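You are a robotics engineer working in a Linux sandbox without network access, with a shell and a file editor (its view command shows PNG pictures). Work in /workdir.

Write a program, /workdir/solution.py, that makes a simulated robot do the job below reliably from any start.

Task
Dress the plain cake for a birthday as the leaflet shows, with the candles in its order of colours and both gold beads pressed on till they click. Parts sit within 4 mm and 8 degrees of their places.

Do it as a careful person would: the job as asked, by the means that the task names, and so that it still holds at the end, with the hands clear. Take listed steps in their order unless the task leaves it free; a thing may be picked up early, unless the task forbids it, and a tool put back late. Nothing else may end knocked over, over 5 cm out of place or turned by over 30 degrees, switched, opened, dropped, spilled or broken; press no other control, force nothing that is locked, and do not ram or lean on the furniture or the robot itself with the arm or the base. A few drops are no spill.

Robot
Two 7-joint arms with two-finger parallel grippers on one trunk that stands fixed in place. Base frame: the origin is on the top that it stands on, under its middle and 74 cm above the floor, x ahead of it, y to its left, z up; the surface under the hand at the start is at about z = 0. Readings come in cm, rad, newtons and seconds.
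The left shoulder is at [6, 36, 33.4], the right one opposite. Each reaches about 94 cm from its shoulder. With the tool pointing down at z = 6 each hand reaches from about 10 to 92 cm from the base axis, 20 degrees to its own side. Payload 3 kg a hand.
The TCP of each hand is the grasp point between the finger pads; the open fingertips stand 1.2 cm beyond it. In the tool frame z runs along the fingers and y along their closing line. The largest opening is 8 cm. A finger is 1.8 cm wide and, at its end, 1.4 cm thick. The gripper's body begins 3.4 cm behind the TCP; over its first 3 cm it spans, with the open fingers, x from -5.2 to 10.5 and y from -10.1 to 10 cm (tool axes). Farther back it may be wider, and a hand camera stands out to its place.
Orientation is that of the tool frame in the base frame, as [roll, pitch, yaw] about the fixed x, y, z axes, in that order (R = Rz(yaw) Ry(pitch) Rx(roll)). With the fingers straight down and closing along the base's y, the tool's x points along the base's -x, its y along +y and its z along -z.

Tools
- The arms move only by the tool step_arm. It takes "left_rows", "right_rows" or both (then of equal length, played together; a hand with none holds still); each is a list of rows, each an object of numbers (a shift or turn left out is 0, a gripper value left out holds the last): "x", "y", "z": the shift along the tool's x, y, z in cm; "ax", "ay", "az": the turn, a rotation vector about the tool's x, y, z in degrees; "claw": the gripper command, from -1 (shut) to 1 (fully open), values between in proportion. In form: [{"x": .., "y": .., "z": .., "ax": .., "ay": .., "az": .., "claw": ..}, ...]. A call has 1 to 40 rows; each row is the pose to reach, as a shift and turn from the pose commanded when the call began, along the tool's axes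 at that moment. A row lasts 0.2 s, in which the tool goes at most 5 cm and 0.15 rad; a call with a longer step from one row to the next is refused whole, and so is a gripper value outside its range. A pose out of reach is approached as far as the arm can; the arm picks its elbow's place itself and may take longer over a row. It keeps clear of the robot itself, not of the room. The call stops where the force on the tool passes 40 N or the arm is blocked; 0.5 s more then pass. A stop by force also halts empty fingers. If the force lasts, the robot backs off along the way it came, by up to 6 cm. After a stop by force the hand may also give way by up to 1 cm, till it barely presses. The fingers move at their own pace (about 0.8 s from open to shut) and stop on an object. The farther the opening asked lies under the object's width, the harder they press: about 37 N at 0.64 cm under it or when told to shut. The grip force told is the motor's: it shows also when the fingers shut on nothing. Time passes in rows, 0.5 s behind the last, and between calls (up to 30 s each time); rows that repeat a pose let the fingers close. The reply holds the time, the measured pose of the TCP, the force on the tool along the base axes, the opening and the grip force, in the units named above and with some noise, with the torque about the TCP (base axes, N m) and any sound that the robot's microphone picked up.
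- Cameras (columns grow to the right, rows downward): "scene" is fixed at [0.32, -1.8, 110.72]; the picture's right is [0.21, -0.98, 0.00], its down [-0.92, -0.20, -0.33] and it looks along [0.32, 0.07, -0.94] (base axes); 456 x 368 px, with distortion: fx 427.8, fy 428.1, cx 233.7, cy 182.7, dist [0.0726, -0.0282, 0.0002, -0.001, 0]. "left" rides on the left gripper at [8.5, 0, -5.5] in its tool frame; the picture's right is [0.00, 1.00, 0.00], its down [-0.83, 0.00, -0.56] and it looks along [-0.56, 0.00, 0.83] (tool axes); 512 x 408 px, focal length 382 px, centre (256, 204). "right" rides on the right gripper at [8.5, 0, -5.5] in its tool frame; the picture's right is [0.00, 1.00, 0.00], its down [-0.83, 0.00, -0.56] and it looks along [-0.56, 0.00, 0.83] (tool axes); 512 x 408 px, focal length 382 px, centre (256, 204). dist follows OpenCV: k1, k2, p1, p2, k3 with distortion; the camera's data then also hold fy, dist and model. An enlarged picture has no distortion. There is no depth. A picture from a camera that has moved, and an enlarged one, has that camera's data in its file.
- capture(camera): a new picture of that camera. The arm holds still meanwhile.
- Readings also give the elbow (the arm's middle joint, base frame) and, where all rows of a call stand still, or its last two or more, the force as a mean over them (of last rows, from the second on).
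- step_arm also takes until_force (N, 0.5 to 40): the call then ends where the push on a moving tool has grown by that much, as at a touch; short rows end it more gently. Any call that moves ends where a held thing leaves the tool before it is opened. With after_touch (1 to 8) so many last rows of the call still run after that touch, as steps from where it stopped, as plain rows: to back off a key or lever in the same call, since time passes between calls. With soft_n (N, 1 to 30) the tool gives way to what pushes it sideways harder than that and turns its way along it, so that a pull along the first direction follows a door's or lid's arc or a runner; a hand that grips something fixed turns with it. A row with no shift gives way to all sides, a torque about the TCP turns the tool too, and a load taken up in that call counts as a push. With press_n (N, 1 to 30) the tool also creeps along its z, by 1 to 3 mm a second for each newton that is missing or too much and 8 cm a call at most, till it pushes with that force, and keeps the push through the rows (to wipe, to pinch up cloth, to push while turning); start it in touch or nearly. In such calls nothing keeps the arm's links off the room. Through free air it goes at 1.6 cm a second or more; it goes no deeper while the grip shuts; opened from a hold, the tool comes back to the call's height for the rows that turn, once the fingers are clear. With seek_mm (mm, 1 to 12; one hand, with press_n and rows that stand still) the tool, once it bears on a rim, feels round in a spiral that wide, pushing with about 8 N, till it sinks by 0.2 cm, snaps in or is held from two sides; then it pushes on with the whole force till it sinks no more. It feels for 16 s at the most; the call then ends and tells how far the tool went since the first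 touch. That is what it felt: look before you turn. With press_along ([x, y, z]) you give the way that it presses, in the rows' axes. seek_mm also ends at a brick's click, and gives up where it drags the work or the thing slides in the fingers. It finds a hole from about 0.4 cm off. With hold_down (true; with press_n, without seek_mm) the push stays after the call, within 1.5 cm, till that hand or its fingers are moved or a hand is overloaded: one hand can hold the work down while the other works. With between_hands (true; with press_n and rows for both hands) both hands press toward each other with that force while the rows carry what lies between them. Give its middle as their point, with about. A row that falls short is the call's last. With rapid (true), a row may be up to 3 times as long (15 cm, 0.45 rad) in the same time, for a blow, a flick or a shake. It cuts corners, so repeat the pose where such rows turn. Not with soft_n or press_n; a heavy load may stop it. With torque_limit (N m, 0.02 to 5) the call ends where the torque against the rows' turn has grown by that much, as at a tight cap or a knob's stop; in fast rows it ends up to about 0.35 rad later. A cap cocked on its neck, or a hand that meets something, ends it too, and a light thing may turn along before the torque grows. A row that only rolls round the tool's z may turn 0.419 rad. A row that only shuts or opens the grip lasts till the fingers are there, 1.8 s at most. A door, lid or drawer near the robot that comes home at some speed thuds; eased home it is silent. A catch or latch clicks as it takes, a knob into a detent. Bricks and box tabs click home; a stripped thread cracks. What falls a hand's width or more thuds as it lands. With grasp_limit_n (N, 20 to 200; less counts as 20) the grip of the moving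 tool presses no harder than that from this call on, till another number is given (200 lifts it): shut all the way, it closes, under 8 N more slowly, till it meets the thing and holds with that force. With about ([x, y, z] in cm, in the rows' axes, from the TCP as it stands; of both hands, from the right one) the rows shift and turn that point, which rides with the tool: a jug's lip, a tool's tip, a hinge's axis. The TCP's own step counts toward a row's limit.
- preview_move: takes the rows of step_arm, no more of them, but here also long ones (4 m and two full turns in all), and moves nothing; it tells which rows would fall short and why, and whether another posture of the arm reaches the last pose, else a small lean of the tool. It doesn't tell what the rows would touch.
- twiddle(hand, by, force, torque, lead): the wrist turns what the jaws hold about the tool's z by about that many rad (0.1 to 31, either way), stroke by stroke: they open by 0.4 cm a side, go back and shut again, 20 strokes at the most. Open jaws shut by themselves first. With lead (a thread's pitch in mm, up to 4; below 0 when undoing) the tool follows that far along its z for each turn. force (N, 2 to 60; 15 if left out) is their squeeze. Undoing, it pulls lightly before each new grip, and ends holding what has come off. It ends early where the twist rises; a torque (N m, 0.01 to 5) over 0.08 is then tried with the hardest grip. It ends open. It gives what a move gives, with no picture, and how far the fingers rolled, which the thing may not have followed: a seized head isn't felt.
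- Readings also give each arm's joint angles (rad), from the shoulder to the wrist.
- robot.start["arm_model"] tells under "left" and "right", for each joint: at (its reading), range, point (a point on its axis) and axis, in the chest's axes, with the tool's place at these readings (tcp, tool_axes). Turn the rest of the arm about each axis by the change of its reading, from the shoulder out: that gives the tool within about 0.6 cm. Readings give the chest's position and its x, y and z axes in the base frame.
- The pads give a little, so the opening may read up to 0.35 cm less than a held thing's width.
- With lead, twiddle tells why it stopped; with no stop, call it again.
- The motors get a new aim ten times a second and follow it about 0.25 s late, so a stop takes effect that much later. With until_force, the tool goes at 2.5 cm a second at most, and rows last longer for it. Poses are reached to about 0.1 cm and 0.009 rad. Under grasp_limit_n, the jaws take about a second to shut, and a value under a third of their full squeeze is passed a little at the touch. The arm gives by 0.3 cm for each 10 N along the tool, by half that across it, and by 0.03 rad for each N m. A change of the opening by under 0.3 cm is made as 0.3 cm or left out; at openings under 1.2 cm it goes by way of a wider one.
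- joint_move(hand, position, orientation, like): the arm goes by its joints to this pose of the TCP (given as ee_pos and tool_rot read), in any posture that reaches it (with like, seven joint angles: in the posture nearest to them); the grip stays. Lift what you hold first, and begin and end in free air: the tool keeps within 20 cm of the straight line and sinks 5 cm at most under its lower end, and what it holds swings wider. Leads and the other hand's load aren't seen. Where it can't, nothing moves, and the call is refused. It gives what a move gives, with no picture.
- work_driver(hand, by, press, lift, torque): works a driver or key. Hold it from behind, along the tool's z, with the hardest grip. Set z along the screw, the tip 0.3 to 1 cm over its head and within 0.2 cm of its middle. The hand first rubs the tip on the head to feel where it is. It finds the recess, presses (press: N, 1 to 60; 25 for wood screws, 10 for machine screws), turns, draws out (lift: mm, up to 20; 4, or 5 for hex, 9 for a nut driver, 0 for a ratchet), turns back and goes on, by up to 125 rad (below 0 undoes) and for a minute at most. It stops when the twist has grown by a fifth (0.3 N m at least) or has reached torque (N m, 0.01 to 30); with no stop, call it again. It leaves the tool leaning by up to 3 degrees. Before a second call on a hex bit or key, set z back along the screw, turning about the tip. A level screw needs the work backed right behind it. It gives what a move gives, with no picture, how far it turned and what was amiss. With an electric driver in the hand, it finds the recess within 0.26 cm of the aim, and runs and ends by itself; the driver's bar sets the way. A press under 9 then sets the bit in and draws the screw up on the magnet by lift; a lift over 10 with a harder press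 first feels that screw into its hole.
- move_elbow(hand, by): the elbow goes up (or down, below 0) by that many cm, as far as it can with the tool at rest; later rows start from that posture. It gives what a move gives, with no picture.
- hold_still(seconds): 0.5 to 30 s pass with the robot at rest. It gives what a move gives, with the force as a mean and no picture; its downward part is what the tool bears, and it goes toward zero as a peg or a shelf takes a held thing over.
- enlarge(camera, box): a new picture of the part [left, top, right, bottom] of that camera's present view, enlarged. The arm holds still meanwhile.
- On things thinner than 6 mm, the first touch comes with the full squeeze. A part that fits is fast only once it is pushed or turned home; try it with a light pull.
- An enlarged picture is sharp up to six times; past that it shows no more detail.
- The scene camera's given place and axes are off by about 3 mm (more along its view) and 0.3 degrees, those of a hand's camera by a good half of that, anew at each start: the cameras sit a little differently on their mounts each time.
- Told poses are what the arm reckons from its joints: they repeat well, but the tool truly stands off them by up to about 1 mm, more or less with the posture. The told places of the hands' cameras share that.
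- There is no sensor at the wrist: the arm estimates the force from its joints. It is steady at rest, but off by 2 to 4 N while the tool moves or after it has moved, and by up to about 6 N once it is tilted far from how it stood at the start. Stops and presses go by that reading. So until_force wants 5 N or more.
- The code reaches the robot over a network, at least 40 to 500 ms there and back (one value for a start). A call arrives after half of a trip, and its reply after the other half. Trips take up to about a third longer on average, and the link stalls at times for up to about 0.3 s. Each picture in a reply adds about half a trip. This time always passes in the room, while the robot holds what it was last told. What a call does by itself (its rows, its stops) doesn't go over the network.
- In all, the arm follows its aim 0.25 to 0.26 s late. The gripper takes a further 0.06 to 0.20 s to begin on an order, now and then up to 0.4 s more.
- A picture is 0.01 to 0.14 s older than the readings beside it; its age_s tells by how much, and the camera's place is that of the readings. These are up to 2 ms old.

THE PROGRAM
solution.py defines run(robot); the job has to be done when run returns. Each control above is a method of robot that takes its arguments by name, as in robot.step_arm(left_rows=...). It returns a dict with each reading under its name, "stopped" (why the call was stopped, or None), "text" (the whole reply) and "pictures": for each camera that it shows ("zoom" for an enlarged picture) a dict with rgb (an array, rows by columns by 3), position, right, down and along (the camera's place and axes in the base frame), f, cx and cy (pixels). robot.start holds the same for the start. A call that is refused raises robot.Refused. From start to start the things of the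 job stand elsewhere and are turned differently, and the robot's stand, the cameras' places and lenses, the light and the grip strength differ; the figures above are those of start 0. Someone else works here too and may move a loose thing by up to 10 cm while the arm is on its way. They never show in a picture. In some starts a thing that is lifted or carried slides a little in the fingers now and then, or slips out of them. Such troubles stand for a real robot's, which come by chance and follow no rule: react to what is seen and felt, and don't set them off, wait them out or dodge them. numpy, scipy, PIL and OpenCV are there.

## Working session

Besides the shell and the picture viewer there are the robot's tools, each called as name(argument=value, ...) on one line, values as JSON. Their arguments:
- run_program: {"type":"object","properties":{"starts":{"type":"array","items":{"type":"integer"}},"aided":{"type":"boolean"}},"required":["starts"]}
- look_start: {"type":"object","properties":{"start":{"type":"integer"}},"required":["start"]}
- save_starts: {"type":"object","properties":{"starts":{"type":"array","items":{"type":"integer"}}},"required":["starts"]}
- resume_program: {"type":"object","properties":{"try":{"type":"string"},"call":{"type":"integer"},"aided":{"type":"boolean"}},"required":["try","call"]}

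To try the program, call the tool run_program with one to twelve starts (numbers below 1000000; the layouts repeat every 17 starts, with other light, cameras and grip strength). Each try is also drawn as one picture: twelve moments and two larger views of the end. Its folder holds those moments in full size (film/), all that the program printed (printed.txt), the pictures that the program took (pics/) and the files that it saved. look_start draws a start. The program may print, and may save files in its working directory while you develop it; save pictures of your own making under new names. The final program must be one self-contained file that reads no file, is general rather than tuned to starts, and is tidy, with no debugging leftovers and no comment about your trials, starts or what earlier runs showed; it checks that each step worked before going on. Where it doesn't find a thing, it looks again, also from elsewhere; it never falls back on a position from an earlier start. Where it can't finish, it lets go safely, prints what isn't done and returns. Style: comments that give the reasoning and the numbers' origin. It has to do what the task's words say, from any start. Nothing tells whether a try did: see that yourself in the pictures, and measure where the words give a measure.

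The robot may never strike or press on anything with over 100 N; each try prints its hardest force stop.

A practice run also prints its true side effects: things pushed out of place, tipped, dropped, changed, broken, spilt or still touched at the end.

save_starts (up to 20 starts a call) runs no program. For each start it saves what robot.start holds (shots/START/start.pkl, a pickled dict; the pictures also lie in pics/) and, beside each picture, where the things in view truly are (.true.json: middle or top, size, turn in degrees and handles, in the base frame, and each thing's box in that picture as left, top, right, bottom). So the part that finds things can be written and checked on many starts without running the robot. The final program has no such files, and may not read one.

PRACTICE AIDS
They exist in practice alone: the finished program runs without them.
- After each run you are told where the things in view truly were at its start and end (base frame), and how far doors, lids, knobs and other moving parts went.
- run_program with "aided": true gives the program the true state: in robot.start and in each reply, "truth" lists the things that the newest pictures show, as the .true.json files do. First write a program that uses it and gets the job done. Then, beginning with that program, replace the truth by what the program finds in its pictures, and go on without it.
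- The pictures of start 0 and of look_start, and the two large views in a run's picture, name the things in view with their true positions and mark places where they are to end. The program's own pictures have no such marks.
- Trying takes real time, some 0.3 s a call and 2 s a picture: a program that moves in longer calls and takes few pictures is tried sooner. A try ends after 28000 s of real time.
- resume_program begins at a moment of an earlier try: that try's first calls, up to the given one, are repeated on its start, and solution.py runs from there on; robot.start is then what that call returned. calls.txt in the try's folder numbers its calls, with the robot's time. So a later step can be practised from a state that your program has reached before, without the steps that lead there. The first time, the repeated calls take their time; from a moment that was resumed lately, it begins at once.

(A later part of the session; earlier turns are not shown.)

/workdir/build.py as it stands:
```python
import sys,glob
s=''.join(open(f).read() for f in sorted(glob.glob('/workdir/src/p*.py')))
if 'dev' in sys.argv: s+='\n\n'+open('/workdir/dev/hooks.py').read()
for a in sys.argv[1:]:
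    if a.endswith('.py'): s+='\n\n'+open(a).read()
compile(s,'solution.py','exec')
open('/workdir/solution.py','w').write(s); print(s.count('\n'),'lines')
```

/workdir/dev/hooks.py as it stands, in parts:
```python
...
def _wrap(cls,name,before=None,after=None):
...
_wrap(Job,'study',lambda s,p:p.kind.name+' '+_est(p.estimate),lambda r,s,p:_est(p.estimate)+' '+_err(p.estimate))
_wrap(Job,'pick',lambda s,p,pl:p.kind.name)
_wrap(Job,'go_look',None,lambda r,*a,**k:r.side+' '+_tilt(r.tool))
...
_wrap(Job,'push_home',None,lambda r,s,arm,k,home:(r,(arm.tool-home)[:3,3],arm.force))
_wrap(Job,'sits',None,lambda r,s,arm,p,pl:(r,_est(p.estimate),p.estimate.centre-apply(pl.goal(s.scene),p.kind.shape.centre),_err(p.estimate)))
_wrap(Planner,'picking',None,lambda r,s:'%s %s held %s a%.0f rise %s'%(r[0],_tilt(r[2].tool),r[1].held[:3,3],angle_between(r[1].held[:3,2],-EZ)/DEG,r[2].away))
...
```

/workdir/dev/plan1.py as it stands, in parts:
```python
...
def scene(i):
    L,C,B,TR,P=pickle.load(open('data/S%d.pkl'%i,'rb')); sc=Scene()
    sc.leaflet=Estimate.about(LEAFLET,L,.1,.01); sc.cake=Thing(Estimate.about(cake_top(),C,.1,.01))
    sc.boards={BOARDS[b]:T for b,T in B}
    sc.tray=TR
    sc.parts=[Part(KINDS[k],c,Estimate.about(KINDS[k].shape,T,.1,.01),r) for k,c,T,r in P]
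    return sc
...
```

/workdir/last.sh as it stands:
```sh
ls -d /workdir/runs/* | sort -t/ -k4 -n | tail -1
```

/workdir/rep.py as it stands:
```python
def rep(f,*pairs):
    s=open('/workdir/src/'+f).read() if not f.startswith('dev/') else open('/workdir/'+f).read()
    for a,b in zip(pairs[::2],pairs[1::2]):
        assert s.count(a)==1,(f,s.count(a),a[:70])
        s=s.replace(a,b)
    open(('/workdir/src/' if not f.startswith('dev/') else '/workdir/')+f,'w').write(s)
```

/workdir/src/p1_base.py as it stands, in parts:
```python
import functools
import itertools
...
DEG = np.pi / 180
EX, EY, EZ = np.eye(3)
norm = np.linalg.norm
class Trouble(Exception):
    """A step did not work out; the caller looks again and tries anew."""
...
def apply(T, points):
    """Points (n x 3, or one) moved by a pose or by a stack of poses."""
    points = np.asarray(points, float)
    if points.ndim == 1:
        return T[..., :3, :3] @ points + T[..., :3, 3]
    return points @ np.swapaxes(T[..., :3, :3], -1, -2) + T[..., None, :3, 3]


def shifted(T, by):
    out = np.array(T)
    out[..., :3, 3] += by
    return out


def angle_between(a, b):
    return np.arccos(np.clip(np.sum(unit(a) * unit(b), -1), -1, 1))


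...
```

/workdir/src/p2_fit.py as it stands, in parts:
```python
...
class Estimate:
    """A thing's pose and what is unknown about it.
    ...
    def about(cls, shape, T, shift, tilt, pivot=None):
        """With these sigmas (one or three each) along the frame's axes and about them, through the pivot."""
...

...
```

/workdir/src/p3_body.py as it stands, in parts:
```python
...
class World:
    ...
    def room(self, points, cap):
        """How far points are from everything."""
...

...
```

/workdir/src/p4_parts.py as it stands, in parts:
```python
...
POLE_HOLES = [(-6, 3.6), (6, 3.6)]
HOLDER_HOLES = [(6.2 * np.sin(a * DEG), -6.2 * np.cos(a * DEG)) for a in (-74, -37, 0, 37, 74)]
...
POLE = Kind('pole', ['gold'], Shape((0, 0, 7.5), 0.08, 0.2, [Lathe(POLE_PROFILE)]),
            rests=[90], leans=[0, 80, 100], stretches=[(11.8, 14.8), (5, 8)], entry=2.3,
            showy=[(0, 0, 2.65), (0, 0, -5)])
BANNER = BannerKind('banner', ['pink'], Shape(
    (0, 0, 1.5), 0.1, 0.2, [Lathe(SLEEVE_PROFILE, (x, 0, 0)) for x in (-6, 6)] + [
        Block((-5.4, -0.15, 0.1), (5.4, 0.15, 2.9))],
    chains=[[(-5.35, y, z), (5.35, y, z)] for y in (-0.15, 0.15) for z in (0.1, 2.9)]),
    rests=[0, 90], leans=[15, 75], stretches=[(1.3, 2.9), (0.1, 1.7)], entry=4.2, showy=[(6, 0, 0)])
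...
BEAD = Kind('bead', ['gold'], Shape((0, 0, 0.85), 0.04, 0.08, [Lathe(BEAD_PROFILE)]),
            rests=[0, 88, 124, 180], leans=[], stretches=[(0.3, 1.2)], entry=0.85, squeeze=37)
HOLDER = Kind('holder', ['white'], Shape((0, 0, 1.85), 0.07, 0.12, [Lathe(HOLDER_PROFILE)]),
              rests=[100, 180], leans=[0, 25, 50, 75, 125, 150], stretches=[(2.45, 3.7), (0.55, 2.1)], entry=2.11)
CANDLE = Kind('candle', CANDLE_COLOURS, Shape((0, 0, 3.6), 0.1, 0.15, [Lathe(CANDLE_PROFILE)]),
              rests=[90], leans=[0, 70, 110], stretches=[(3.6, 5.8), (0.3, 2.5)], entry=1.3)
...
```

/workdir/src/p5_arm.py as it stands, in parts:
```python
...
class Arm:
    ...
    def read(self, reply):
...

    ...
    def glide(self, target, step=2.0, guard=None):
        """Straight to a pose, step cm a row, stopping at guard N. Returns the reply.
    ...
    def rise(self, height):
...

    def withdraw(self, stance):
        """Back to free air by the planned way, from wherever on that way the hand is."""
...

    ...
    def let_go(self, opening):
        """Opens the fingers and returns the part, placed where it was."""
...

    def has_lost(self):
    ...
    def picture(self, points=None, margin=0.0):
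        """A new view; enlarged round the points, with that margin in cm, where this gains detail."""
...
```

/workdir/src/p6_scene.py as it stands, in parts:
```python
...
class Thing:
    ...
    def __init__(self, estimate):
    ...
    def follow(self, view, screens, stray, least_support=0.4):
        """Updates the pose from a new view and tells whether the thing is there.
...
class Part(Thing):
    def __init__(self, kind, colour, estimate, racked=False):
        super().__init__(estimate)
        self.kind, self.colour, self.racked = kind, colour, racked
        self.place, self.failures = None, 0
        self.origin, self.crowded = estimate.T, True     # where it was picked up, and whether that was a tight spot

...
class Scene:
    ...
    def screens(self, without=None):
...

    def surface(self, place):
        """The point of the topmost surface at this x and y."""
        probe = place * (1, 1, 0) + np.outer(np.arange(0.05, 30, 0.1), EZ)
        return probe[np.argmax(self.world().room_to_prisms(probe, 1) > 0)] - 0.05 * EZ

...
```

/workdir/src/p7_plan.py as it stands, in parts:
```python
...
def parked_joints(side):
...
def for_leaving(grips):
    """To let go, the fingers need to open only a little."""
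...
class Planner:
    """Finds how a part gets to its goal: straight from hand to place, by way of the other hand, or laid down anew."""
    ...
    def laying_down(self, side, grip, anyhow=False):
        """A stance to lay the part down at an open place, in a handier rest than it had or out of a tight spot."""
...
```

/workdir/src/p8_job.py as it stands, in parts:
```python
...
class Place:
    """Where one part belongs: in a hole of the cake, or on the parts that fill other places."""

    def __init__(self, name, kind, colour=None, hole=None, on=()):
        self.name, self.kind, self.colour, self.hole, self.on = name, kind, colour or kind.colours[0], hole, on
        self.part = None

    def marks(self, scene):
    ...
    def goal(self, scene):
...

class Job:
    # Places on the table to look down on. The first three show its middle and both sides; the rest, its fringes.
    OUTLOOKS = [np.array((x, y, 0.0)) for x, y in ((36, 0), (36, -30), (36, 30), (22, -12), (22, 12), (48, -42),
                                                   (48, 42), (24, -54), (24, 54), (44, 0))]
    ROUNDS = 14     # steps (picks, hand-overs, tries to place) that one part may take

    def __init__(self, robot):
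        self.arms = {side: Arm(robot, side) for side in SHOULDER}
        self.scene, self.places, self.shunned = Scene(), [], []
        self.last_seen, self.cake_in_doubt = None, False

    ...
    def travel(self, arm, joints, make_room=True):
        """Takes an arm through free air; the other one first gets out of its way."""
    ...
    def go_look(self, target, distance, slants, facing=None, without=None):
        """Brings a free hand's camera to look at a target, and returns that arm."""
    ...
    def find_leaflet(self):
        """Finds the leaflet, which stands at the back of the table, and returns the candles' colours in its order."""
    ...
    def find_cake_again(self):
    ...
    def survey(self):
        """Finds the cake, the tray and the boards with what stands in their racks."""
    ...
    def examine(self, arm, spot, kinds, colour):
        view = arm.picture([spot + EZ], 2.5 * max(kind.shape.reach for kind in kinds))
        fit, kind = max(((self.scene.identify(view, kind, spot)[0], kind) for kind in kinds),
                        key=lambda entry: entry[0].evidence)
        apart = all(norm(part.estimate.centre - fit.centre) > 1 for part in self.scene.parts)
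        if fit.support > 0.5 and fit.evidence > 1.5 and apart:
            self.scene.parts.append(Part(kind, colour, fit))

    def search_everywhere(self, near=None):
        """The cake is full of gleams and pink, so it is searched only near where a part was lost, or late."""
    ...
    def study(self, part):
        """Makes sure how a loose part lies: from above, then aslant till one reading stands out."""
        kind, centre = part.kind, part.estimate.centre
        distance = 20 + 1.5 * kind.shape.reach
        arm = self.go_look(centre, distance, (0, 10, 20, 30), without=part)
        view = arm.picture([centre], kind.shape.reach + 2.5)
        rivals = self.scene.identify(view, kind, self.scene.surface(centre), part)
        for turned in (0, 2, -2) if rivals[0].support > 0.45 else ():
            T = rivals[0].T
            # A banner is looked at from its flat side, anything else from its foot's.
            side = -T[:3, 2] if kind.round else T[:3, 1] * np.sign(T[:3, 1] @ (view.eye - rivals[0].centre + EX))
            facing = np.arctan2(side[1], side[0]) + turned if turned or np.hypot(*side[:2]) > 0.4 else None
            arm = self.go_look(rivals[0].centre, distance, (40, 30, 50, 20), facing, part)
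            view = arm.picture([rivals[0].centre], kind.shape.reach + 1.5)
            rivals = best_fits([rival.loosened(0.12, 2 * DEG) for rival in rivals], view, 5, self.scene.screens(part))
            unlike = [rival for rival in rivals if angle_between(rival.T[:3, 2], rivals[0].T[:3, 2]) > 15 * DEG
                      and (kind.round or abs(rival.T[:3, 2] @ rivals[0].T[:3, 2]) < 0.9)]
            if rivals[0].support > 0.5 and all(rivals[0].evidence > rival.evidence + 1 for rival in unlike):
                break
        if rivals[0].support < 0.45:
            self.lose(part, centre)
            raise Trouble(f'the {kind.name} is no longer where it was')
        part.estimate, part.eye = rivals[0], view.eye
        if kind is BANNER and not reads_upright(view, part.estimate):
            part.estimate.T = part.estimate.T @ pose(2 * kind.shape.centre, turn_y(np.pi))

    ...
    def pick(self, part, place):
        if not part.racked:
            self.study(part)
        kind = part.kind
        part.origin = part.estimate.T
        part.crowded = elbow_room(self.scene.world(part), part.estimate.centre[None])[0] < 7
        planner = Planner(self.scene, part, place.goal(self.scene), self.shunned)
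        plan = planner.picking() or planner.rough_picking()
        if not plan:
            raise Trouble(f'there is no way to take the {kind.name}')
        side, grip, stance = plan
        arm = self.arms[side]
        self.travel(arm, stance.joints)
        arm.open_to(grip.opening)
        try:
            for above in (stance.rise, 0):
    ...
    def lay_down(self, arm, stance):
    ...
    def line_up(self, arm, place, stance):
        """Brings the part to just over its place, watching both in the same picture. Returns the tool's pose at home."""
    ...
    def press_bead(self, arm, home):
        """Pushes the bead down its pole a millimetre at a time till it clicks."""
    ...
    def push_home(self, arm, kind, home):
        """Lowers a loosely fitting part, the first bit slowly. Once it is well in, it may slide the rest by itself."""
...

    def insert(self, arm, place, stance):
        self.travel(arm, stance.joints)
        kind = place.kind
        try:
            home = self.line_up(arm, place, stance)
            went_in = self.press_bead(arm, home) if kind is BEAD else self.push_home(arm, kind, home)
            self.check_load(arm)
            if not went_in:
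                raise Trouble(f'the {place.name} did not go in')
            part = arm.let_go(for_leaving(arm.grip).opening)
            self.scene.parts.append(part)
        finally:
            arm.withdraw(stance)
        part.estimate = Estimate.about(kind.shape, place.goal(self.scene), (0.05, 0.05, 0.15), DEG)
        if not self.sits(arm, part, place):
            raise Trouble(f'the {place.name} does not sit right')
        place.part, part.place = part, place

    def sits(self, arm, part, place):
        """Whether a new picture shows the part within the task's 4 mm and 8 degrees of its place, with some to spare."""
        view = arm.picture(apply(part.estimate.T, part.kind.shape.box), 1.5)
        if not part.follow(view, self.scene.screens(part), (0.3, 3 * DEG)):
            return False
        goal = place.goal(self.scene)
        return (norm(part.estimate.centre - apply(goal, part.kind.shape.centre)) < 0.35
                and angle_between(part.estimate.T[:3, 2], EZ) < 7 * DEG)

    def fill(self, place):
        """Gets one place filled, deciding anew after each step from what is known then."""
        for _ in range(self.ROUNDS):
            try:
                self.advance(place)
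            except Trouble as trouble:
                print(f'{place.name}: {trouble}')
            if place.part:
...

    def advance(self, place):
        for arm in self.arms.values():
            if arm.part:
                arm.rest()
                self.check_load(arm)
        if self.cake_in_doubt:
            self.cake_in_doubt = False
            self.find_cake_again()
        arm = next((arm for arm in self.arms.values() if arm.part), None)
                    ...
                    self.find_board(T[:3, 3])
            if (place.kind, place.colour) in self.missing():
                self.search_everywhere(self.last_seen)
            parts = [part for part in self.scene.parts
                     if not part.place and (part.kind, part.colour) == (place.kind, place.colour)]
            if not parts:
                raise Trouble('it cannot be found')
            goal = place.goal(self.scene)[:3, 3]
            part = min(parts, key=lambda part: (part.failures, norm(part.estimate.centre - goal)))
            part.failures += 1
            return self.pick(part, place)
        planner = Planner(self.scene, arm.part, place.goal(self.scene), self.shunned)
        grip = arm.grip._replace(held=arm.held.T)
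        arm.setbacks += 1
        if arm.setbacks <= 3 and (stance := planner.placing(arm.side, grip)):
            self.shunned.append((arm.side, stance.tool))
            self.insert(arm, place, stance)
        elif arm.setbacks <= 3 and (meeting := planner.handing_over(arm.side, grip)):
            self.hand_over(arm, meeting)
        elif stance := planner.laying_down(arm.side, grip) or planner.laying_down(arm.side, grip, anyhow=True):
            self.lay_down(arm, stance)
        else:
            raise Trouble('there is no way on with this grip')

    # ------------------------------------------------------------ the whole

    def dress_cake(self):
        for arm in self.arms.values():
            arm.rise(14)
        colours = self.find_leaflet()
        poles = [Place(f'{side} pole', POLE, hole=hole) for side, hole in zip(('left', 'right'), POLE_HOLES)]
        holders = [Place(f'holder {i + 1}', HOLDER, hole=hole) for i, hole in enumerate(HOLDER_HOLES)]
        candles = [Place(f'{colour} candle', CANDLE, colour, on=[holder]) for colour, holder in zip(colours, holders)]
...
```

```bash
cd /workdir; cat > v/e.py <<'E'
import sys; sys.path.insert(0,'/workdir')
from rep import rep
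s=open('/workdir/src/p8_job.py').read()
i=s.index('    def insert(self, arm, place, stance):'); j=s.index('    def advance(self, place):'); k=s.index('    # ------------------------------------------------------------ the whole')
s=s[:i]+'''    def insert(self, arm, place, stance):
        self.travel(arm, stance.joints)
        kind, part = place.kind, arm.part
        try:
            home = self.line_up(arm, place, stance)
            went_in = self.press_bead(arm, home) if kind is BEAD else self.push_home(arm, kind, home)
            # A part that has slipped out this close to its place may well have slid into it.
            if not went_in and not arm.has_lost():
                raise Trouble(f'the {place.name} did not go in')
            part.loose = not went_in and kind is BEAD
            self.scene.parts.append(arm.let_go(for_leaving(arm.grip).opening))
        finally:
            arm.withdraw(stance)
        part.estimate = Estimate.about(kind.shape, place.goal(self.scene), (0.05, 0.05, 0.15), DEG)
        if not self.sits(arm.picture(apply(part.estimate.T, kind.shape.box), 1.5), part, place):
            raise Trouble(f'the {place.name} is not seen to sit right')
        place.part, part.place = part, place

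    def sits(self, view, part, place):
        return part.follow(view, self.scene.screens(part), (0.3, 3 * DEG)) and place.holds(self.scene, part)

    def fill(self, place):
        """Gets one place filled, deciding anew after each step from what is known then."""
        self.shunned = []
        for _ in range(self.ROUNDS):
            try:
                self.advance(place)
            except Trouble as trouble:
                print(f'{place.name}: {trouble}')
            if place.part:
                return
        self.empty_hands()

'''+s[j:k]+'''    def empty_hands(self):
        """Puts down what is still held: at an open place if there is a way, or else gently straight below."""
        for arm in self.arms.values():
            if arm.part:
                planner = Planner(self.scene, arm.part, None, [])
                with contextlib.suppress(Trouble):
                    if stance := planner.laying_down(arm.side, arm.grip._replace(held=arm.held.T), anyhow=True):
                        self.lay_down(arm, stance)
            if arm.part:
                drop = arm.tool[2, 3] - self.scene.surface(arm.tool[:3, 3])[2]
                arm.glide(shifted(arm.tool, -EZ * drop), 1.0, guard=6)
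                self.scene.parts.append(arm.let_go(arm.grip.opening))
                arm.rise(10)

    # ------------------------------------------------------------ the whole

    def lay_out(self, colours):
        """The places in the leaflet's order. The arc is filled from its middle, where fingers have the least room."""
        poles = [Place(f'{side} pole', POLE, hole=hole) for side, hole in zip(('left', 'right'), POLE_HOLES)]
        banner = Place('banner', BANNER, on=poles)
        beads = [Place(f'bead on the {pole.name}', BEAD, on=[pole], after=[banner]) for pole in poles]
        holders = [Place(f'holder {i + 1}', HOLDER, hole=hole) for i, hole in enumerate(HOLDER_HOLES)]
        candles = [Place(f'{colour} candle', CANDLE, colour, on=[holder]) for colour, holder in zip(colours, holders)]
        self.places = [*poles, banner, *beads] + [row[i] for row in (holders, candles) for i in (2, 1, 3, 0, 4)]

    def inspect(self):
        """Looks at the work from up to four sides. A part that none of them shows in its place is to be done again."""
        doubtful = [place for place in self.places if place.part]
        for facing in (np.pi, 2, -2, None):
            if not doubtful:
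                return
            middle = self.scene.cake.estimate.centre + EZ * 5
            arm = self.go_look(middle, 34, (45, 35, 55), facing)
            view = arm.picture([middle], 12)
            doubtful = [place for place in doubtful if not self.sits(view, place.part, place)]
            if len(doubtful) > len(self.places) / 2:
                self.find_cake_again()
        for place in doubtful:
            if not any(place in other.needs and other.part and other not in doubtful for other in self.places):
                place.part.place = None
                place.part = None

    def dress_cake(self):
        for arm in self.arms.values():
            arm.rise(14)
        self.lay_out(self.find_leaflet())
        self.survey()
        self.search_everywhere()
        for _ in range(3):
            for place in self.places:
                if not place.part and all(other.part for other in place.needs):
                    self.fill(place)
            self.inspect()
            if all(place.part for place in self.places):
                return

    def finish(self):
        """Lets go of everything, clears the hands and tells what is not done."""
        with contextlib.suppress(Trouble):
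            self.empty_hands()
        for arm in self.arms.values():
            with contextlib.suppress(Trouble):
                self.travel(arm, parked_joints(arm.side), make_room=False)
        undone = [place.name for place in self.places if not place.part] if self.places else ['everything']
        print('Not done: ' + ', '.join(undone) if undone else 'The cake is dressed.')


def run(robot):
    job = Job(robot)
    try:
        job.dress_cake()
    except Trouble as trouble:
        print('Stopped:', trouble)
    finally:
        job.finish()
'''
open('/workdir/src/p8_job.py','w').write(s)
rep('p1_base.py','import functools','import contextlib\nimport functools')
rep('p8_job.py','''    def __init__(self, name, kind, colour=None, hole=None, on=()):
        self.name, self.kind, self.colour, self.hole, self.on = name, kind, colour or kind.colours[0], hole, on
        self.part = None
''','''    def __init__(self, name, kind, colour=None, hole=None, on=(), after=()):
        self.name, self.kind, self.colour, self.hole, self.on = name, kind, colour or kind.colours[0], hole, on
        self.needs, self.part = [*on, *after], None
''','''

class Job:''','''
    def holds(self, scene, part):
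        """Whether a part is within the task's 4 mm and 8 degrees of this place, with some to spare."""
        return (norm(part.estimate.centre - apply(self.goal(scene), self.kind.shape.centre)) < 0.35
                and angle_between(part.estimate.T[:3, 2], EZ) < 7 * DEG and not (self.kind is BEAD and part.loose))


class Job:''','''            self.study(part)
        kind = part.kind
''','''            self.study(part)
        if place.holds(self.scene, part):
            place.part, part.place = part, place
            return
        kind = part.kind
''','''        if rivals[0].support < 0.45:
            self.lose''','''        if rivals[0].support < 0.45 or self.scene.is_taken(rivals[0].centre, part):
            self.lose''','''        apart = all(norm(part.estimate.centre - fit.centre) > 1 for part in self.scene.parts)
        if fit.support > 0.5 and fit.evidence > 1.5 and apart:''','''        if fit.support > 0.5 and fit.evidence > 1.5 and not self.scene.is_taken(fit.centre):''',
'key=lambda part: (part.failures, norm(part.estimate.centre - goal)))','key=lambda part: norm(part.estimate.centre - goal) + 8 * part.failures)')
rep('p6_scene.py','''        self.place, self.failures = None, 0
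''','''        self.place, self.failures, self.loose = None, 0, True      # loose: it has not been pressed home
''','''    def surface(self, place):''','''    def is_taken(self, centre, without=None):
        return any(norm(part.estimate.centre - centre) < 1 for part in self.parts if part is not without)

    def surface(self, place):''')
rep('dev/hooks.py','lambda r,s,arm,p,pl:(r,','lambda r,s,v,p,pl:(pl.name,r,',"_wrap(Job,'pick',","_wrap(Job,'inspect',lambda s:'')\n_wrap(Job,'pick',")
E
python3 v/e.py; python3 build.py dev
```

```text
2292 lines
```

run_program(starts=[0], aided=true)

```text
start 0: the program ran to its end; ended at 893 s after 593 calls; force stops 0; side effects: none; picture: runs/027_start0/film.png
truly, at the start (base frame, cm): iced plain cake middle [33.9, 4.0, 3.8], turned -179.0 degrees; candle holder middle [42.9, 35.9, 1.9], turned -160.0 degrees; red candle middle [38.5, 27.1, 4.4], turned -90.0 degrees; candle holder middle [45.7, 39.6, 2.7], turned -57.0 degrees; yellow candle middle [38.5, 40.3, 4.4], turned -90.0 degrees; candle holder middle [29.2, 48.9, 1.9], turned -16.0 degrees; green candle middle [38.5, 22.7, 4.4], turned -90.0 degrees; candle holder middle [32.0, 24.9, 1.9], turned 97.0 degrees; blue candle middle [38.5, 31.5, 4.4], turned -90.0 degrees; candle holder middle [46.3, 23.3, 2.7], turned -150.0 degrees; purple candle middle [38.5, 35.9, 4.4], turned -90.0 degrees; banner pole middle [43.3, -19.6, 8.4], turned -83.0 degrees; banner pole middle [44.6, -29.6, 8.4], turned -83.0 degrees; birthday banner middle [31.2, -35.1, 2.3], turned 15.0 degrees; pole bead middle [20.5, -20.1, 0.9], turned 62.0 degrees; pole bead middle [46.7, -39.4, 0.9], turned 80.0 degrees
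truly, at the end (base frame, cm): iced plain cake middle [33.8, 4.1, 3.8], turned -179.0 degrees; candle holder middle [42.9, 35.9, 1.9], turned -160.0 degrees; red candle middle [38.5, 27.1, 4.4], turned -90.0 degrees; candle holder middle [45.7, 39.6, 2.7], turned -57.0 degrees; yellow candle middle [38.5, 40.3, 4.4], turned -90.0 degrees; candle holder middle [29.2, 48.9, 1.9], turned -16.0 degrees; green candle middle [38.5, 22.7, 4.4], turned -90.0 degrees; candle holder middle [33.7, 10.3, 7.3], turned 26.0 degrees; blue candle middle [38.5, 31.5, 4.4], turned -90.0 degrees; candle holder middle [37.4, 9.1, 7.3], turned -92.0 degrees; purple candle middle [38.5, 35.9, 4.4], turned -90.0 degrees; banner pole middle [16.5, -18.1, 8.2], turned 87.0 degrees; banner pole middle [32.7, 5.6, 8.2], turned -29.0 degrees; birthday banner middle [12.0, -20.1, 2.4], turned -154.0 degrees; pole bead middle [37.1, -51.0, 0.9], turned -23.0 degrees; checked tea towel middle [35.7, 57.4, 2.2], its own corners [[27.4, 64.6, 0.5], [27.4, 51.4, 0.5], [42.9, 50.6, 4.0], [39.9, 64.6, 0.6]], 21% lying open
re it was
bead on the right pole: no place to look from
bead on the right pole: the place of the bead on the right pole is not where it was
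bead on the right pole: the right hand fell short: stopped in row 1 (right hand): the force on the tool changed by as much as was asked; the commanded pose now lies on the row's line, as far along as the tool got
bead on the right pole: the right hand fell short: stopped in row 1 (right hand): the force on the tool changed by as much as was asked; the commanded pose now lies on the row's line, as far along as the tool got
bead on the right pole: the right hand fell short: stopped in row 2 (right hand): the force on the tool changed by as much as was asked; the commanded pose now lies on the row's line, as far along as the tool got
bead on the right pole: the right hand fell short: stopped in row 2 (right hand): the force on the tool changed by as much as was asked; the commanded pose now lies on the row's line, as far along as the tool got
bead on the right pole: the right hand fell short: stopped in row 2 (right hand): the force on the tool changed by as much as was asked; the commanded pose now lies on the row's line, as far along as the tool got
bead on the right pole: the right hand fell short: stopped in row 2 (right hand): the force on the tool changed by as much as was asked; the commanded pose now lies on the row's line, as far along as the tool got
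bead on the right pole: the right hand fell short: stopped in row 2 (right hand): the force on the tool changed by as much as was asked; the commanded pose now lies on the row's line, as far along as the tool got
bead on the right pole: the right hand fell short: stopped in row 2 (right hand): the force on the tool changed by as much as was asked; the commanded pose now lies on the row's line, as far along as the tool got
Not done: bead on the left pole, bead on the right pole, holder 4, holder 1, holder 5, green candle, yellow candle, blue candle, red candle, purple candle
()
           ~~~~~~~~~~~~~~~^^
  File "solution.py", line 2260, in g
    if after: _log(name,'->',after(r,*a,**k))
                             ~~~~~^^^^^^^^^^
  File "solution.py", line 2279, in <lambda>
    _wrap(Planner,'picking',None,lambda r,s:'%s %s held %s a%.0f rise %s'%(r[0],_tilt(r[2].tool),r[1].held[:3,3],angle_between(r[1].held[:3,2],-EZ)/DEG,r[2].away))
                                                                           ~^^^
TypeError: 'NoneType' object is not subscriptable
```

```bash
cd /workdir; sed -i "s/lambda r,s:'%s %s held/lambda r,s:r and '%s %s held/" dev/hooks.py; awk '/===== banner/{p=1} p' $(./last.sh)/log.txt | cut -c1-190 | head -150
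```

```text
 119   161   17 fill ===== banner
 119   161   17  pick banner
 119   161   17   study banner [ 31.27 -35.22   2.28] t3 s0.84 e21.2
 121   165   17    go_look -> right [ 34.  -32.5  23.2] p34 y45
 124   172   19    go_look -> right [ 38.6 -42.6  20.8] p6 y135
 125   172   19   study -> [ 31.25 -35.15   2.32] t2 s0.65 e37.8 err [ 0.05 -0.05  0.02] t0
 125   172   19   picking -> right [ 31.3 -35.1   3.4] p2 y15 held [0.1 0.  2.6] a0 rise [0.  0.  3.5]
 128   178   19   follow banner True d [-0.15 -0.05  0.19] [ 31.1  -35.2    2.51] t1 s0.78 e18.0 err [-0.1  -0.1   0.21] t0
 130   180   19   follow banner True d [0.03 0.02 0.18] [ 31.12 -35.19   2.7 ] t1 s0.88 e18.2 err [-0.08 -0.09  0.4 ] t0
 132   184   19   shut_on -> 0.24 of 0.30
 135   188   20  insert right [34.1  0.5 18.4] p0 y1
 136   188   21   REFUSED joint_move it found no way there; nothing moved
 137   188   21   REFUSED joint_move it found no way there; nothing moved
 143   199   21   see_load -> True s0.82 d[ 0.04 -0.01  0.16] a0.5 err [-0.08 -0.03  0.19] t0
 143   199   21   follow pole True d [ 0.04 -0.17  0.14] [39.98  0.34 12.66] t0 s0.45 e0.7 err [ 0.08 -0.16 -0.04] t0
 143   199   21   follow pole True d [ 0.07 -0.09  0.13] [28.02  0.29 12.64] t0 s0.66 e2.9 err [ 0.02 -0.01 -0.06] t0
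 145   200   21   see_load -> True s0.82 d[ 0.04 -0.02  0.17] a0.5 err [-0.03 -0.03  0.27] t1
 145   200   21   follow pole True d [-0.    0.03  0.  ] [39.98  0.37 12.67] t0 s0.70 e3.5 err [ 0.08 -0.13 -0.03] t0
 145   200   21   follow pole True d [ 0.01  0.01 -0.03] [28.03  0.29 12.61] t0 s0.63 e2.8 err [ 0.03 -0.01 -0.09] t0
 147   203   21   see_load -> True s0.84 d[ 0.04 -0.02  0.17] a0.5 err [-0.13 -0.11  0.28] t1
 147   203   21   follow pole True d [ 0.3  -0.08 -0.22] [40.28  0.29 12.44] t1 s0.61 e1.8 err [ 0.38 -0.21 -0.26] t0
 147   203   21   follow pole True d [-0.01 -0.02 -0.04] [28.01  0.27 12.57] t0 s0.70 e3.1 err [ 0.01 -0.03 -0.13] t0
 149   204   21   see_load -> True s0.83 d[ 0.04 -0.01  0.17] a0.6 err [-0.01 -0.13  0.18] t1
 149   204   21   follow pole True d [ 0.14 -0.   -0.12] [40.42  0.29 12.32] t1 s0.73 e2.7 err [ 0.42 -0.21 -0.38] t0
 149   204   22   follow pole True d [ 0.02 -0.01 -0.03] [28.04  0.26 12.55] t0 s0.67 e3.0 err [ 0.04 -0.04 -0.15] t0
 150   206   22   STOPPED step_arm stopped in row 6 (right hand): the force on the tool changed by as much as was asked; the commanded pose now lies on the row's line, as far along as the to
 150   206   22   push_home -> (np.False_, array([0.03, 0.09, 4.63]), array([1. , 1.4, 6.6]))
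 152   209   22   TROUBLE in insert the banner did not go in
 153   210   22  insert right [34.1  0.4 18.5] p1 y-179
 156   216   22   see_load -> True s0.91 d[ 0.03 -0.    0.11] a1.7 err [-0.    0.01  0.21] t0
 156   216   22   follow pole True d [-0.62  0.12  0.04] [39.8   0.41 12.36] t1 s0.63 e2.1 err [-0.1  -0.09 -0.34] t0
 156   216   22   follow pole True d [-0.09  0.07  0.09] [27.94  0.33 12.64] t0 s0.73 e4.2 err [-0.06  0.03 -0.06] t0
 158   218   22   see_load -> True s0.92 d[0.03 0.   0.11] a1.7 err [-0.01 -0.07  0.25] t1
 158   218   22   follow pole True d [-0.01 -0.01  0.03] [39.78  0.4  12.38] t1 s0.67 e3.1 err [-0.12 -0.1  -0.32] t0
 158   218   22   follow pole True d [-0.07  0.08  0.02] [27.87  0.41 12.67] t3 s0.66 e2.4 err [-0.13  0.11 -0.03] t0
 160   220   22   see_load -> True s0.90 d[0.03 0.   0.11] a1.7 err [ 0.04 -0.05  0.35] t1
 160   220   22   follow pole True d [ 0.05 -0.    0.01] [39.84  0.39 12.4 ] t0 s0.67 e2.6 err [-0.06 -0.11 -0.3 ] t0
 160   220   22   follow pole True d [-0.1  -0.13 -0.07] [27.77  0.28 12.59] t1 s0.70 e2.0 err [-0.23 -0.02 -0.11] t1
 162   222   22   see_load -> True s0.89 d[0.03 0.   0.11] a1.7 err [ 0.01 -0.06  0.3 ] t1
 162   222   22   follow pole True d [-0.    0.01 -0.02] [39.84  0.41 12.38] t0 s0.72 e3.4 err [-0.06 -0.09 -0.32] t0
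 162   222   22   follow pole True d [-0.02  0.06  0.02] [27.76  0.34 12.62] t1 s0.54 e1.2 err [-0.14  0.04 -0.08] t1
 165   230   22   push_home -> (np.True_, array([ 0.04, -0.01,  0.38]), array([0.2, 0. , 3.5]))
 169   235   23   follow banner True d [0.06 0.01 0.35] [33.92  0.3  17.64] t0 s0.79 e18.1 err [ 0.02 -0.    0.14] t0
 169   235   23   sits -> ('banner', np.False_, '[33.92  0.3  17.64] t0 s0.79 e18.1', array([0.06, 0.01, 0.35]), 'err [ 0.02 -0.    0.14] t0')
 169   235   23   TROUBLE in insert the banner is not seen to sit right
 169   235   23  pick banner
 169   235   23   study banner [33.92  0.3  17.64] t0 s0.79 e18.1
 173   245   23    go_look -> left [37.4  2.3 38.5] p34 y30
 176   252   25    go_look -> left [33.9 10.8 36.1] p6 y-90
 177   252   25   study -> [33.86  0.34 17.59] t3 s0.83 e39.7 err [-0.04  0.04  0.09] t0
 177   252   25 fill ===== bead on the left pole
 177   252   25  pick bead
 177   252   25   study bead [ 20.45 -20.08   0.61] t6 s0.90 e3.5
 181   259   25    go_look -> right [ 24.3 -19.   13.4] p34 y15
 188   272   25    go_look -> left [ 17.8 -15.6  13.5] p6 y-60
 189   272   26   study -> [ 20.43 -19.99   1.11] t4 s0.86 e6.3 err [-0.07  0.11  0.21] t0
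 189   272   26   picking -> left [ 20.4 -19.9   1.8] p6 y133 held [-0.13  0.    1.54] a10 rise [0.  0.  3.5]
 193   281   26   follow bead True d [ 0.18 -0.21 -0.03] [ 20.61 -20.2    1.08] t2 s0.77 e2.0 err [ 0.11 -0.1   0.18] t0
 195   283   26   follow bead True d [-0.01 -0.01 -0.03] [ 20.6  -20.21   1.06] t2 s0.77 e2.5 err [ 0.1  -0.11  0.16] t0
 197   287   26   shut_on -> 1.56 of 1.68
 200   291   26  insert left [40.   0.3 20.6] p10 y-29
 204   297   26   see_load -> True s0.77 d[-0.08  0.01  0.  ] a0.6 err [-0.13  0.05  0.23] t3
 204   297   27   follow pole True d [ 0.11 -0.01  0.21] [39.95  0.4  12.58] t0 s0.76 e2.3 err [ 0.05 -0.1  -0.12] t0
 206   299   27   see_load -> True s0.76 d[-0.08  0.01  0.01] a0.3 err [-0.11  0.07  0.19] t2
 206   299   27   follow pole True d [-0.   -0.01  0.04] [39.94  0.39 12.62] t0 s0.65 e1.5 err [ 0.04 -0.11 -0.08] t0
 208   301   27   see_load -> True s0.71 d[-0.08  0.01  0.01] a0.3 err [-0.13  0.02  0.15] t2
 208   301   27   follow pole True d [-0.01  0.02  0.08] [39.94  0.4  12.7 ] t0 s0.76 e1.2 err [ 0.04 -0.1   0.  ] t0
 225   320   27   HEARD heard: snap
 226   322   27   press_bead -> (True, np.float64(0.10959340123045891))
 230   326   27   follow bead True d [-0.32  0.17  0.18] [39.67  0.57 20.38] t3 s0.76 e2.1 err [-0.13 -0.03  0.18] t0
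 230   326   27   sits -> ('bead on the left pole', np.False_, '[39.67  0.57 20.38] t3 s0.76 e2.1', array([-0.32,  0.17,  0.18]), 'err [-0.13 -0.03  0.18] t0')
 230   326   27   TROUBLE in insert the bead on the left pole is not seen to sit right
 230   326   27  pick bead
 230   326   27   study bead [39.67  0.57 20.38] t3 s0.76 e2.1
 234   334   27    go_look -> right [43.4 -0.4 33.2] p34 y-15
 239   342   28    go_look -> left [34.7 -0.9 32.6] p6 y15
 240   342   28   study -> [39.66  0.49 20.37] t2 s0.71 e4.5 err [-0.14 -0.11  0.17] t0
 240   342   29   picking -> right [39.8  0.5 20.9] p12 y-20 held [-0.13  0.    1.34] a10 rise [2.38 2.57 3.5 ]
 246   353   29   follow bead True d [0.03 0.09 0.03] [39.69  0.58 20.4 ] t2 s0.79 e2.5 err [-0.11 -0.02  0.2 ] t0
 248   357   29   follow bead True d [-0.04 -0.03 -0.02] [39.64  0.55 20.37] t2 s0.76 e2.3 err [-0.16 -0.05  0.17] t0
 250   361   29   shut_on -> 1.53 of 1.68
 253   364   29  insert right [40.1  0.5 20.7] p10 y31
 256   368   30   see_load -> True s0.77 d[-0.02  0.   -0.02] a1.1 err [-0.12 -0.14  0.18] t2
 256   368   30   follow pole False d [0. 0. 0.] [39.94  0.4  12.7 ] t0 s0.76 e1.2 err ?
 257   369   30   TROUBLE in insert the place of the bead on the left pole is not where it was
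 260   373   30  REFUSED joint_move it found no way there; nothing moved
 262   375   30  REFUSED joint_move it found no way there; nothing moved
 262   375   30  TROUBLE in go_look the left arm refused: it found no way there; nothing moved
 263   376   30  insert right [40.1  0.4 20.7] p11 y-19
 269   384   30   see_load -> True s0.79 d[-0.02 -0.   -0.02] a0.8 err [-0.1  -0.02  0.1 ] t1
 269   384   30   follow pole False d [0. 0. 0.] [39.94  0.4  12.7 ] t0 s0.76 e1.2 err ?
 270   386   30   TROUBLE in insert the place of the bead on the left pole is not where it was
 273   390   30  REFUSED joint_move it found no way there; nothing moved
 273   390   30  TROUBLE in go_look the left arm refused: it found no way there; nothing moved
 274   391   30  insert right [39.9  0.4 20.7] p11 y-169
 280   404   30   see_load -> True s0.79 d[-0.03 -0.   -0.02] a0.5 err [ 0.11 -0.02  0.18] t1
 280   404   30   follow pole False d [0. 0. 0.] [39.94  0.4  12.7 ] t0 s0.76 e1.2 err ?
 281   405   30   TROUBLE in insert the place of the bead on the left pole is not where it was
 283   406   30  REFUSED joint_move it found no way there; nothing moved
 285   408   30  REFUSED joint_move it found no way there; nothing moved
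 287   410   30  REFUSED joint_move it found no way there; nothing moved
 287   410   30  TROUBLE in go_look the left arm refused: it found no way there; nothing moved
 288   411   30  lay_down right [ 16.1 -18.    1.5] p8 y21
 292   418   31   REFUSED joint_move it found no way there; nothing moved
 300   434   31  pick bead
 300   434   31   study bead [ 46.69 -39.44   1.1 ] t179 s0.86 e4.1
 303   442   31    go_look -> right [ 50.5 -38.4  13.9] p34 y15
 306   446   32    go_look -> right [ 44.1 -44.   13.5] p6 y60
 307   446   32   study -> [ 46.63 -39.65   1.08] t179 s0.82 e8.2 err [-0.07 -0.25  0.18] t180
 307   446   34   picking -> right [ 46.6 -39.6   1.9] p1 y92 held [ 0.    0.   -0.05] a180 rise [0.  0.  3.5]
 311   452   34   follow bead True d [ 0.1   0.01 -0.03] [ 46.73 -39.64   1.05] t180 s0.77 e3.4 err [ 0.03 -0.24  0.15] t180
 313   455   34   follow bead True d [ 0.01 -0.03 -0.05] [ 46.74 -39.67   1.  ] t180 s0.86 e4.2 err [ 0.04 -0.27  0.1 ] t180
 315   458   34   shut_on -> 1.53 of 1.68
 318   462   35  lay_down right [ 37.  -51.    1.8] p0 y-10
 325   476   35  pick bead
 325   476   35   study bead [ 16.03 -18.04   1.05] t2 s0.79 e2.1
 327   479   35    go_look -> right [ 19.4 -16.1  13.9] p34 y30
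 334   490   36    go_look -> left [ 20.7 -15.4  13.4] p6 y-150
 337   496   36    go_look -> left [ 13.6 -13.4  13.4] p6 y-60
 338   496   36   study -> [ 16.08 -17.84   1.14] t92 s0.82 e4.0 err [-0.12  0.16  0.34] t92
 338   496   37   picking -> left [ 15.9 -17.9   1.5] p2 y-157 held [1.05 0.   0.4 ] a90 rise [0.  0.  3.5]
 342   503   37   follow bead False d [0. 0. 0.] [ 16.08 -17.84   1.14] t92 s0.82 e4.0 err [-0.12  0.16  0.34] t92
 343   505   37   TROUBLE in pick the bead has moved
 343   505   37  pick bead
 343   505   37   study bead [ 16.08 -17.84   1.14] t92 s0.82 e4.0
 349   517   37    go_look -> right [ 19.5 -15.9  13.9] p34 y30
 356   528   38    go_look -> left [ 20.7 -15.4  13.5] p6 y-150
 359   533   38    go_look -> left [ 13.7 -13.4  13.4] p6 y-60
 360   533   38   study -> [ 16.1  -17.86   1.15] t92 s0.83 e4.3 err [-0.1   0.14  0.35] t92
 360   533   39   picking -> right [ 16.  -17.8   2. ] p16 y25 held [-0.74  0.    1.03] a80 rise [1.68 3.07 3.5 ]
 365   542   41   REFUSED joint_move it found no way there; nothing moved
 367   547   41   REFUSED joint_move it found no way there; nothing moved
 369   549   41   REFUSED joint_move it found no way there; nothing moved
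 371   550   41   REFUSED joint_move it found no way there; nothing moved
 373   552   41   REFUSED joint_move it found no way there; nothing moved
 379   560   42   follow bead True d [-0.08 -0.14 -0.06] [ 16.02 -18.     1.09] t92 s0.77 e2.4 err [-0.18 -0.    0.29] t92
 381   563   42   follow bead True d [-0.04 -0.07 -0.08] [ 15.98 -18.07   1.01] t93 s0.82 e2.4 err [-0.22 -0.07  0.21] t92
 383   567   42   shut_on -> 1.53 of 1.68
 385   570   42  lay_down right [ 16.  -18.    1.8] p8 y180
 389   581   42   STOPPED step_arm stopped in row 9 (right hand): the force on the tool changed by as much as was asked; the commanded pose now lies on the row's line, as far along as the to
 392   586   42 fill ===== bead on the right pole
 392   586   42  pick bead
 392   586   42   study bead [ 16.01 -18.12   1.06] t88 s0.00 e0.0
 396   596   43    go_look -> right [ 17.  -14.3  13.9] p34 y75
 404   609   44    go_look -> left [ 15.  -18.4  14.5] p14 y15
 405   609   44   study -> [ 15.67 -18.19   1.15] t90 s0.56 e4.1 err [-0.13 -0.09  0.35] t90
 405   609   44   picking -> right [ 15.8 -18.2   2. ] p50 y4 held [-0.02  0.    1.27] a40 rise [0.  0.  3.5]
 414   624   45   follow bead True d [ 0.09  0.01 -0.08] [ 15.75 -18.18   1.06] t88 s0.65 e2.1 err [-0.05 -0.08  0.26] t90
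 416   626   45   follow bead True d [ 0.02  0.01 -0.05] [ 15.78 -18.17   1.01] t87 s0.63 e1.8 err [-0.02 -0.07  0.21] t90
 418   630   45   shut_on -> 1.56 of 1.68
```

View /workdir/runs/027_start0/film.png

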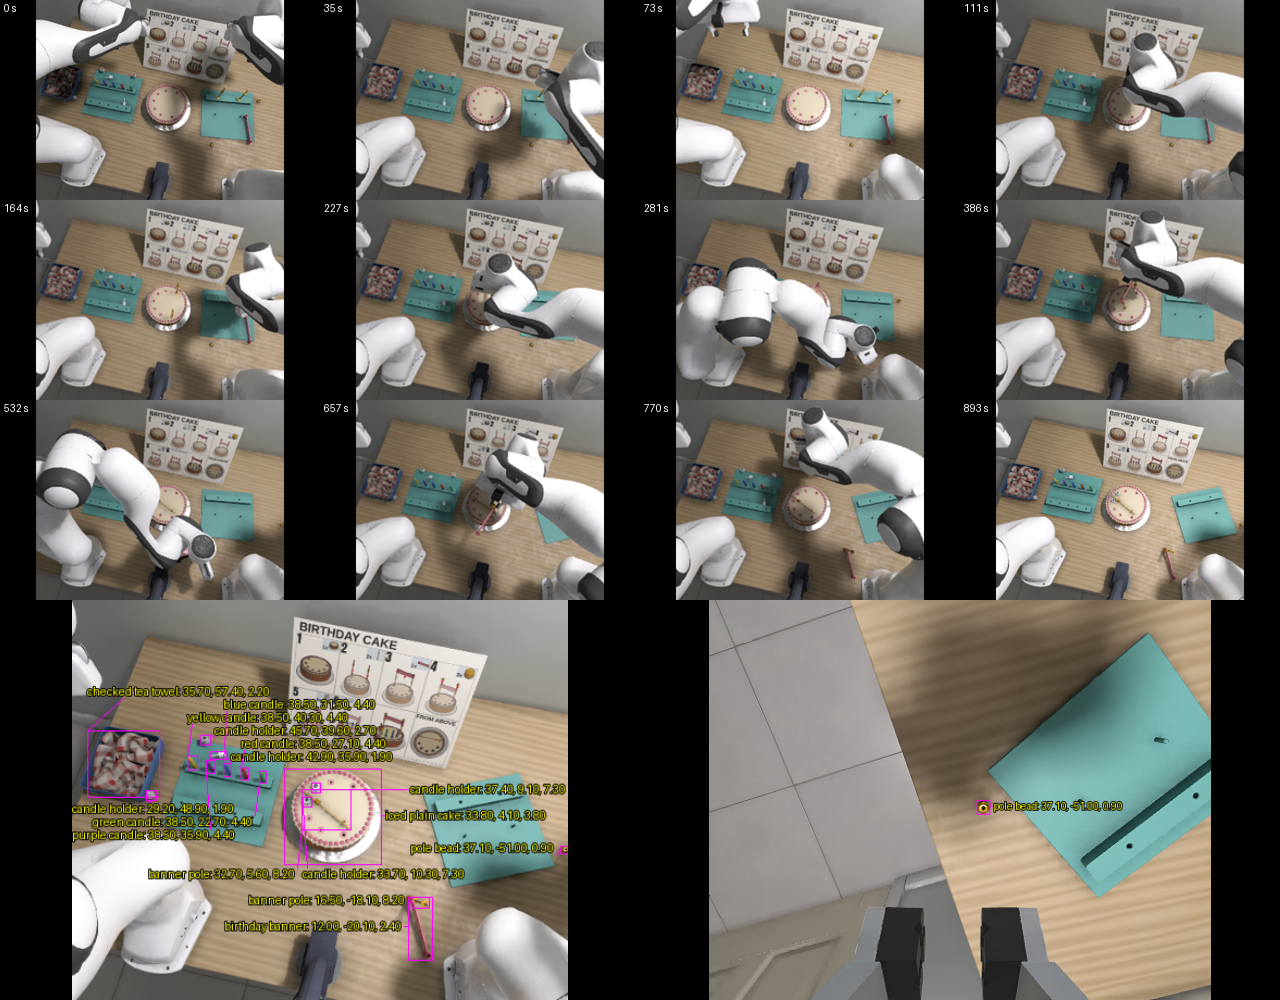

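```bash
cd /workdir; awk '/===== holder 3/{p=1} p' $(./last.sh)/log.txt | cut -c1-170 | head -75; grep -c REFUSED $(./last.sh)/log.txt
```

```text
 499   746   47 fill ===== holder 3
 499   746   47  pick holder
 499   746   47   study holder [32.   24.77  1.67] t100 s0.70 e4.3
 503   753   47    go_look -> left [35.8 25.9 15.8] p34 y15
 506   760   48    go_look -> left [37.9 23.3 15.1] p6 y165
 507   760   48   study -> [32.   24.9   1.91] t100 s0.81 e10.5 err [0.   0.   0.01] t100
 507   760   49   picking -> right [32.7 25.   2.5] p10 y11 held [-1.03  0.    0.5 ] a90 rise [0.  0.  4.5]
 515   776   49   follow holder True d [-0.   -0.09  0.06] [32.   24.81  1.97] t100 s0.78 e4.0 err [ 0.   -0.09  0.07] t100
 517   778   49   follow holder True d [-0.   -0.   -0.03] [32.   24.81  1.94] t100 s0.70 e2.5 err [-0.   -0.09  0.04] t100
 519   783   49   shut_on -> 0.37 of 0.48
 522   787   49  hand_over right
 528   796   49   follow holder True d [-0.12 -0.14 -0.1 ] [44.01  0.65 50.41] t33 s0.75 e5.9 err [-0.09 -0.05  0.01] t32
 530   799   49   follow holder True d [0.   0.02 0.01] [44.02  0.67 50.42] t33 s0.59 e3.4 err [-0.08 -0.03  0.02] t32
 532   803   49   shut_on -> 1.56 of 1.64
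 537   813   49  insert left [33.7 10.1  9.6] p20 y-89
 541   819   50   see_load -> True s0.70 d[-0.13  0.    0.07] a2.7 err [ 0.   -0.2  -0.03] t1
 541   819   50   follow cake True d [-0.04  0.01  0.03] [33.71  4.04  7.56] t0 s0.80 e19.5 
 543   820   50   see_load -> True s0.69 d[-0.11  0.    0.06] a2.9 err [-0.04 -0.17 -0.02] t2
 543   820   50   follow cake True d [-0.   -0.    0.01] [33.7   4.04  7.57] t0 s0.81 e19.5 
 545   822   50   see_load -> True s0.62 d[-0.12  0.01  0.07] a3.0 err [ 0.05 -0.17 -0.03] t2
 545   822   50   follow cake True d [ 0.02 -0.    0.  ] [33.73  4.03  7.57] t0 s0.77 e16.5 
 547   824   50   see_load -> True s0.63 d[-0.12  0.01  0.07] a3.0 err [-0.03 -0.23 -0.07] t2
 547   824   50   follow cake True d [-0.03 -0.01 -0.03] [33.7   4.03  7.54] t0 s0.75 e15.8 
 550   831   50   push_home -> (np.True_, array([-0.02, -0.03,  0.11]), array([-0.9, -2.2,  2. ]))
 554   836   50   follow holder True d [-0.01 -0.02 -0.04] [33.64 10.2   7.23] t1 s0.77 e5.0 err [-0.06 -0.1  -0.07] t0
 554   836   50   sits -> ('holder 3', True, '[33.64 10.2   7.23] t1 s0.77 e5.0', array([-0.01, -0.02, -0.04]), 'err [-0.06 -0.1  -0.07] t0')
 554   836   50 fill ===== holder 2
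 554   836   50  pick holder
 554   836   50   study holder [46.42 23.13  2.09] t1 s0.78 e6.3
 557   841   50    go_look -> left [46.4 19.2 16.3] p34 y-90
 560   846   51    go_look -> left [46.3 29.4 16. ] p6 y-90
 561   846   51   study -> [46.27 23.21  2.62] t1 s0.79 e11.4 err [-0.03 -0.09 -0.08] t0
 561   846   52   picking -> left [45.8 23.1  5.1] p1 y-168 held [0.5  0.   4.28] a0 rise [0.  0.  3.5]
 565   851   52   follow holder True d [-0.01  0.06 -0.01] [46.25 23.26  2.61] t0 s0.75 e6.3 err [-0.05 -0.04 -0.09] t0
 567   854   52   follow holder True d [ 0.01 -0.   -0.  ] [46.26 23.26  2.61] t0 s0.72 e6.1 err [-0.04 -0.04 -0.09] t0
 569   858   52   shut_on -> 1.56 of 1.64
 572   862   52  insert left [37.2  8.5  9.7] p0 y-110
 575   865   52   see_load -> True s0.71 d[-0.07  0.03 -0.04] a0.4 err [-0.03 -0.11 -0.08] t1
 575   865   52   follow cake True d [ 0.02  0.06 -0.  ] [33.72  4.09  7.54] t0 s0.83 e16.2 
 577   868   52   see_load -> True s0.71 d[-0.08  0.03 -0.03] a0.5 err [-0.09 -0.19 -0.1 ] t1
 577   868   52   follow cake True d [-0.01 -0.02  0.02] [33.71  4.07  7.56] t0 s0.84 e16.3 
 579   870   53   see_load -> True s0.67 d[-0.09  0.03 -0.02] a0.6 err [-0.08 -0.11 -0.09] t1
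 579   870   53   follow cake True d [ 0.01  0.01 -0.01] [33.72  4.08  7.54] t0 s0.84 e15.2 
 581   876   53   push_home -> (np.True_, array([0.04, 0.01, 0.07]), array([ 0.1, -1.4,  0.1]))
 585   880   53   follow holder True d [-0.02  0.01 -0.06] [37.39  9.08  7.22] t1 s0.78 e5.5 err [-0.01 -0.02 -0.08] t0
 585   880   53   sits -> ('holder 2', True, '[37.39  9.08  7.22] t1 s0.78 e5.5', array([-0.02,  0.01, -0.06]), 'err [-0.01 -0.02 -0.08] t0')
 585   880   53 fill ===== holder 4
 585   880   53  pick holder
 585   880   53   study holder [42.96 35.77  1.9 ] t99 s0.85 e6.6
 587   883   53    go_look -> left [45.  32.3 16. ] p34 y-60
 590   888   53    go_look -> left [42.9 41.9 15.4] p6 y-90
 591   888   54   study -> [42.9  35.83  2.  ] t100 s0.77 e10.9 err [-0.   -0.07  0.1 ] t99
 593   893   54 Traceback (most recent call last):
  File "solution.py", line 2288, in run
    try: (globals().get('probe') or _run)(_Rec(robot))
         ~~~~~~~~~~~~~~~~~~~~~~~~~~~~~~~~^^^^^^^^^^^^^
  File "solution.py", line 2212, in run
    job.dress_cake()
    ~~~~~~~~~~~~~~^^
  File "solution.py", line 2193, in dress_cake
    self.fill(place)
    ~~~~~~~~~^^^^^^^
  File "solution.py", line 2254, in g
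    try: r=f(*a,**k)
           ~^^^^^^^^
  File "solution.py", line 2099, in fill
    self.advance(place)
    ~~~~~~~~~~~~^^^^^^^
  File "solution.py", line 2128, in advance
    return self.pick(part, place)
           ~~~~~~~~~^^^^^^^^^^^^^
  File "solution.py", line 2254, in g
    try: r=f(*a,**k)
           ~^^^^^^^^
  File "solution.py", line 1943, in pick
18
```

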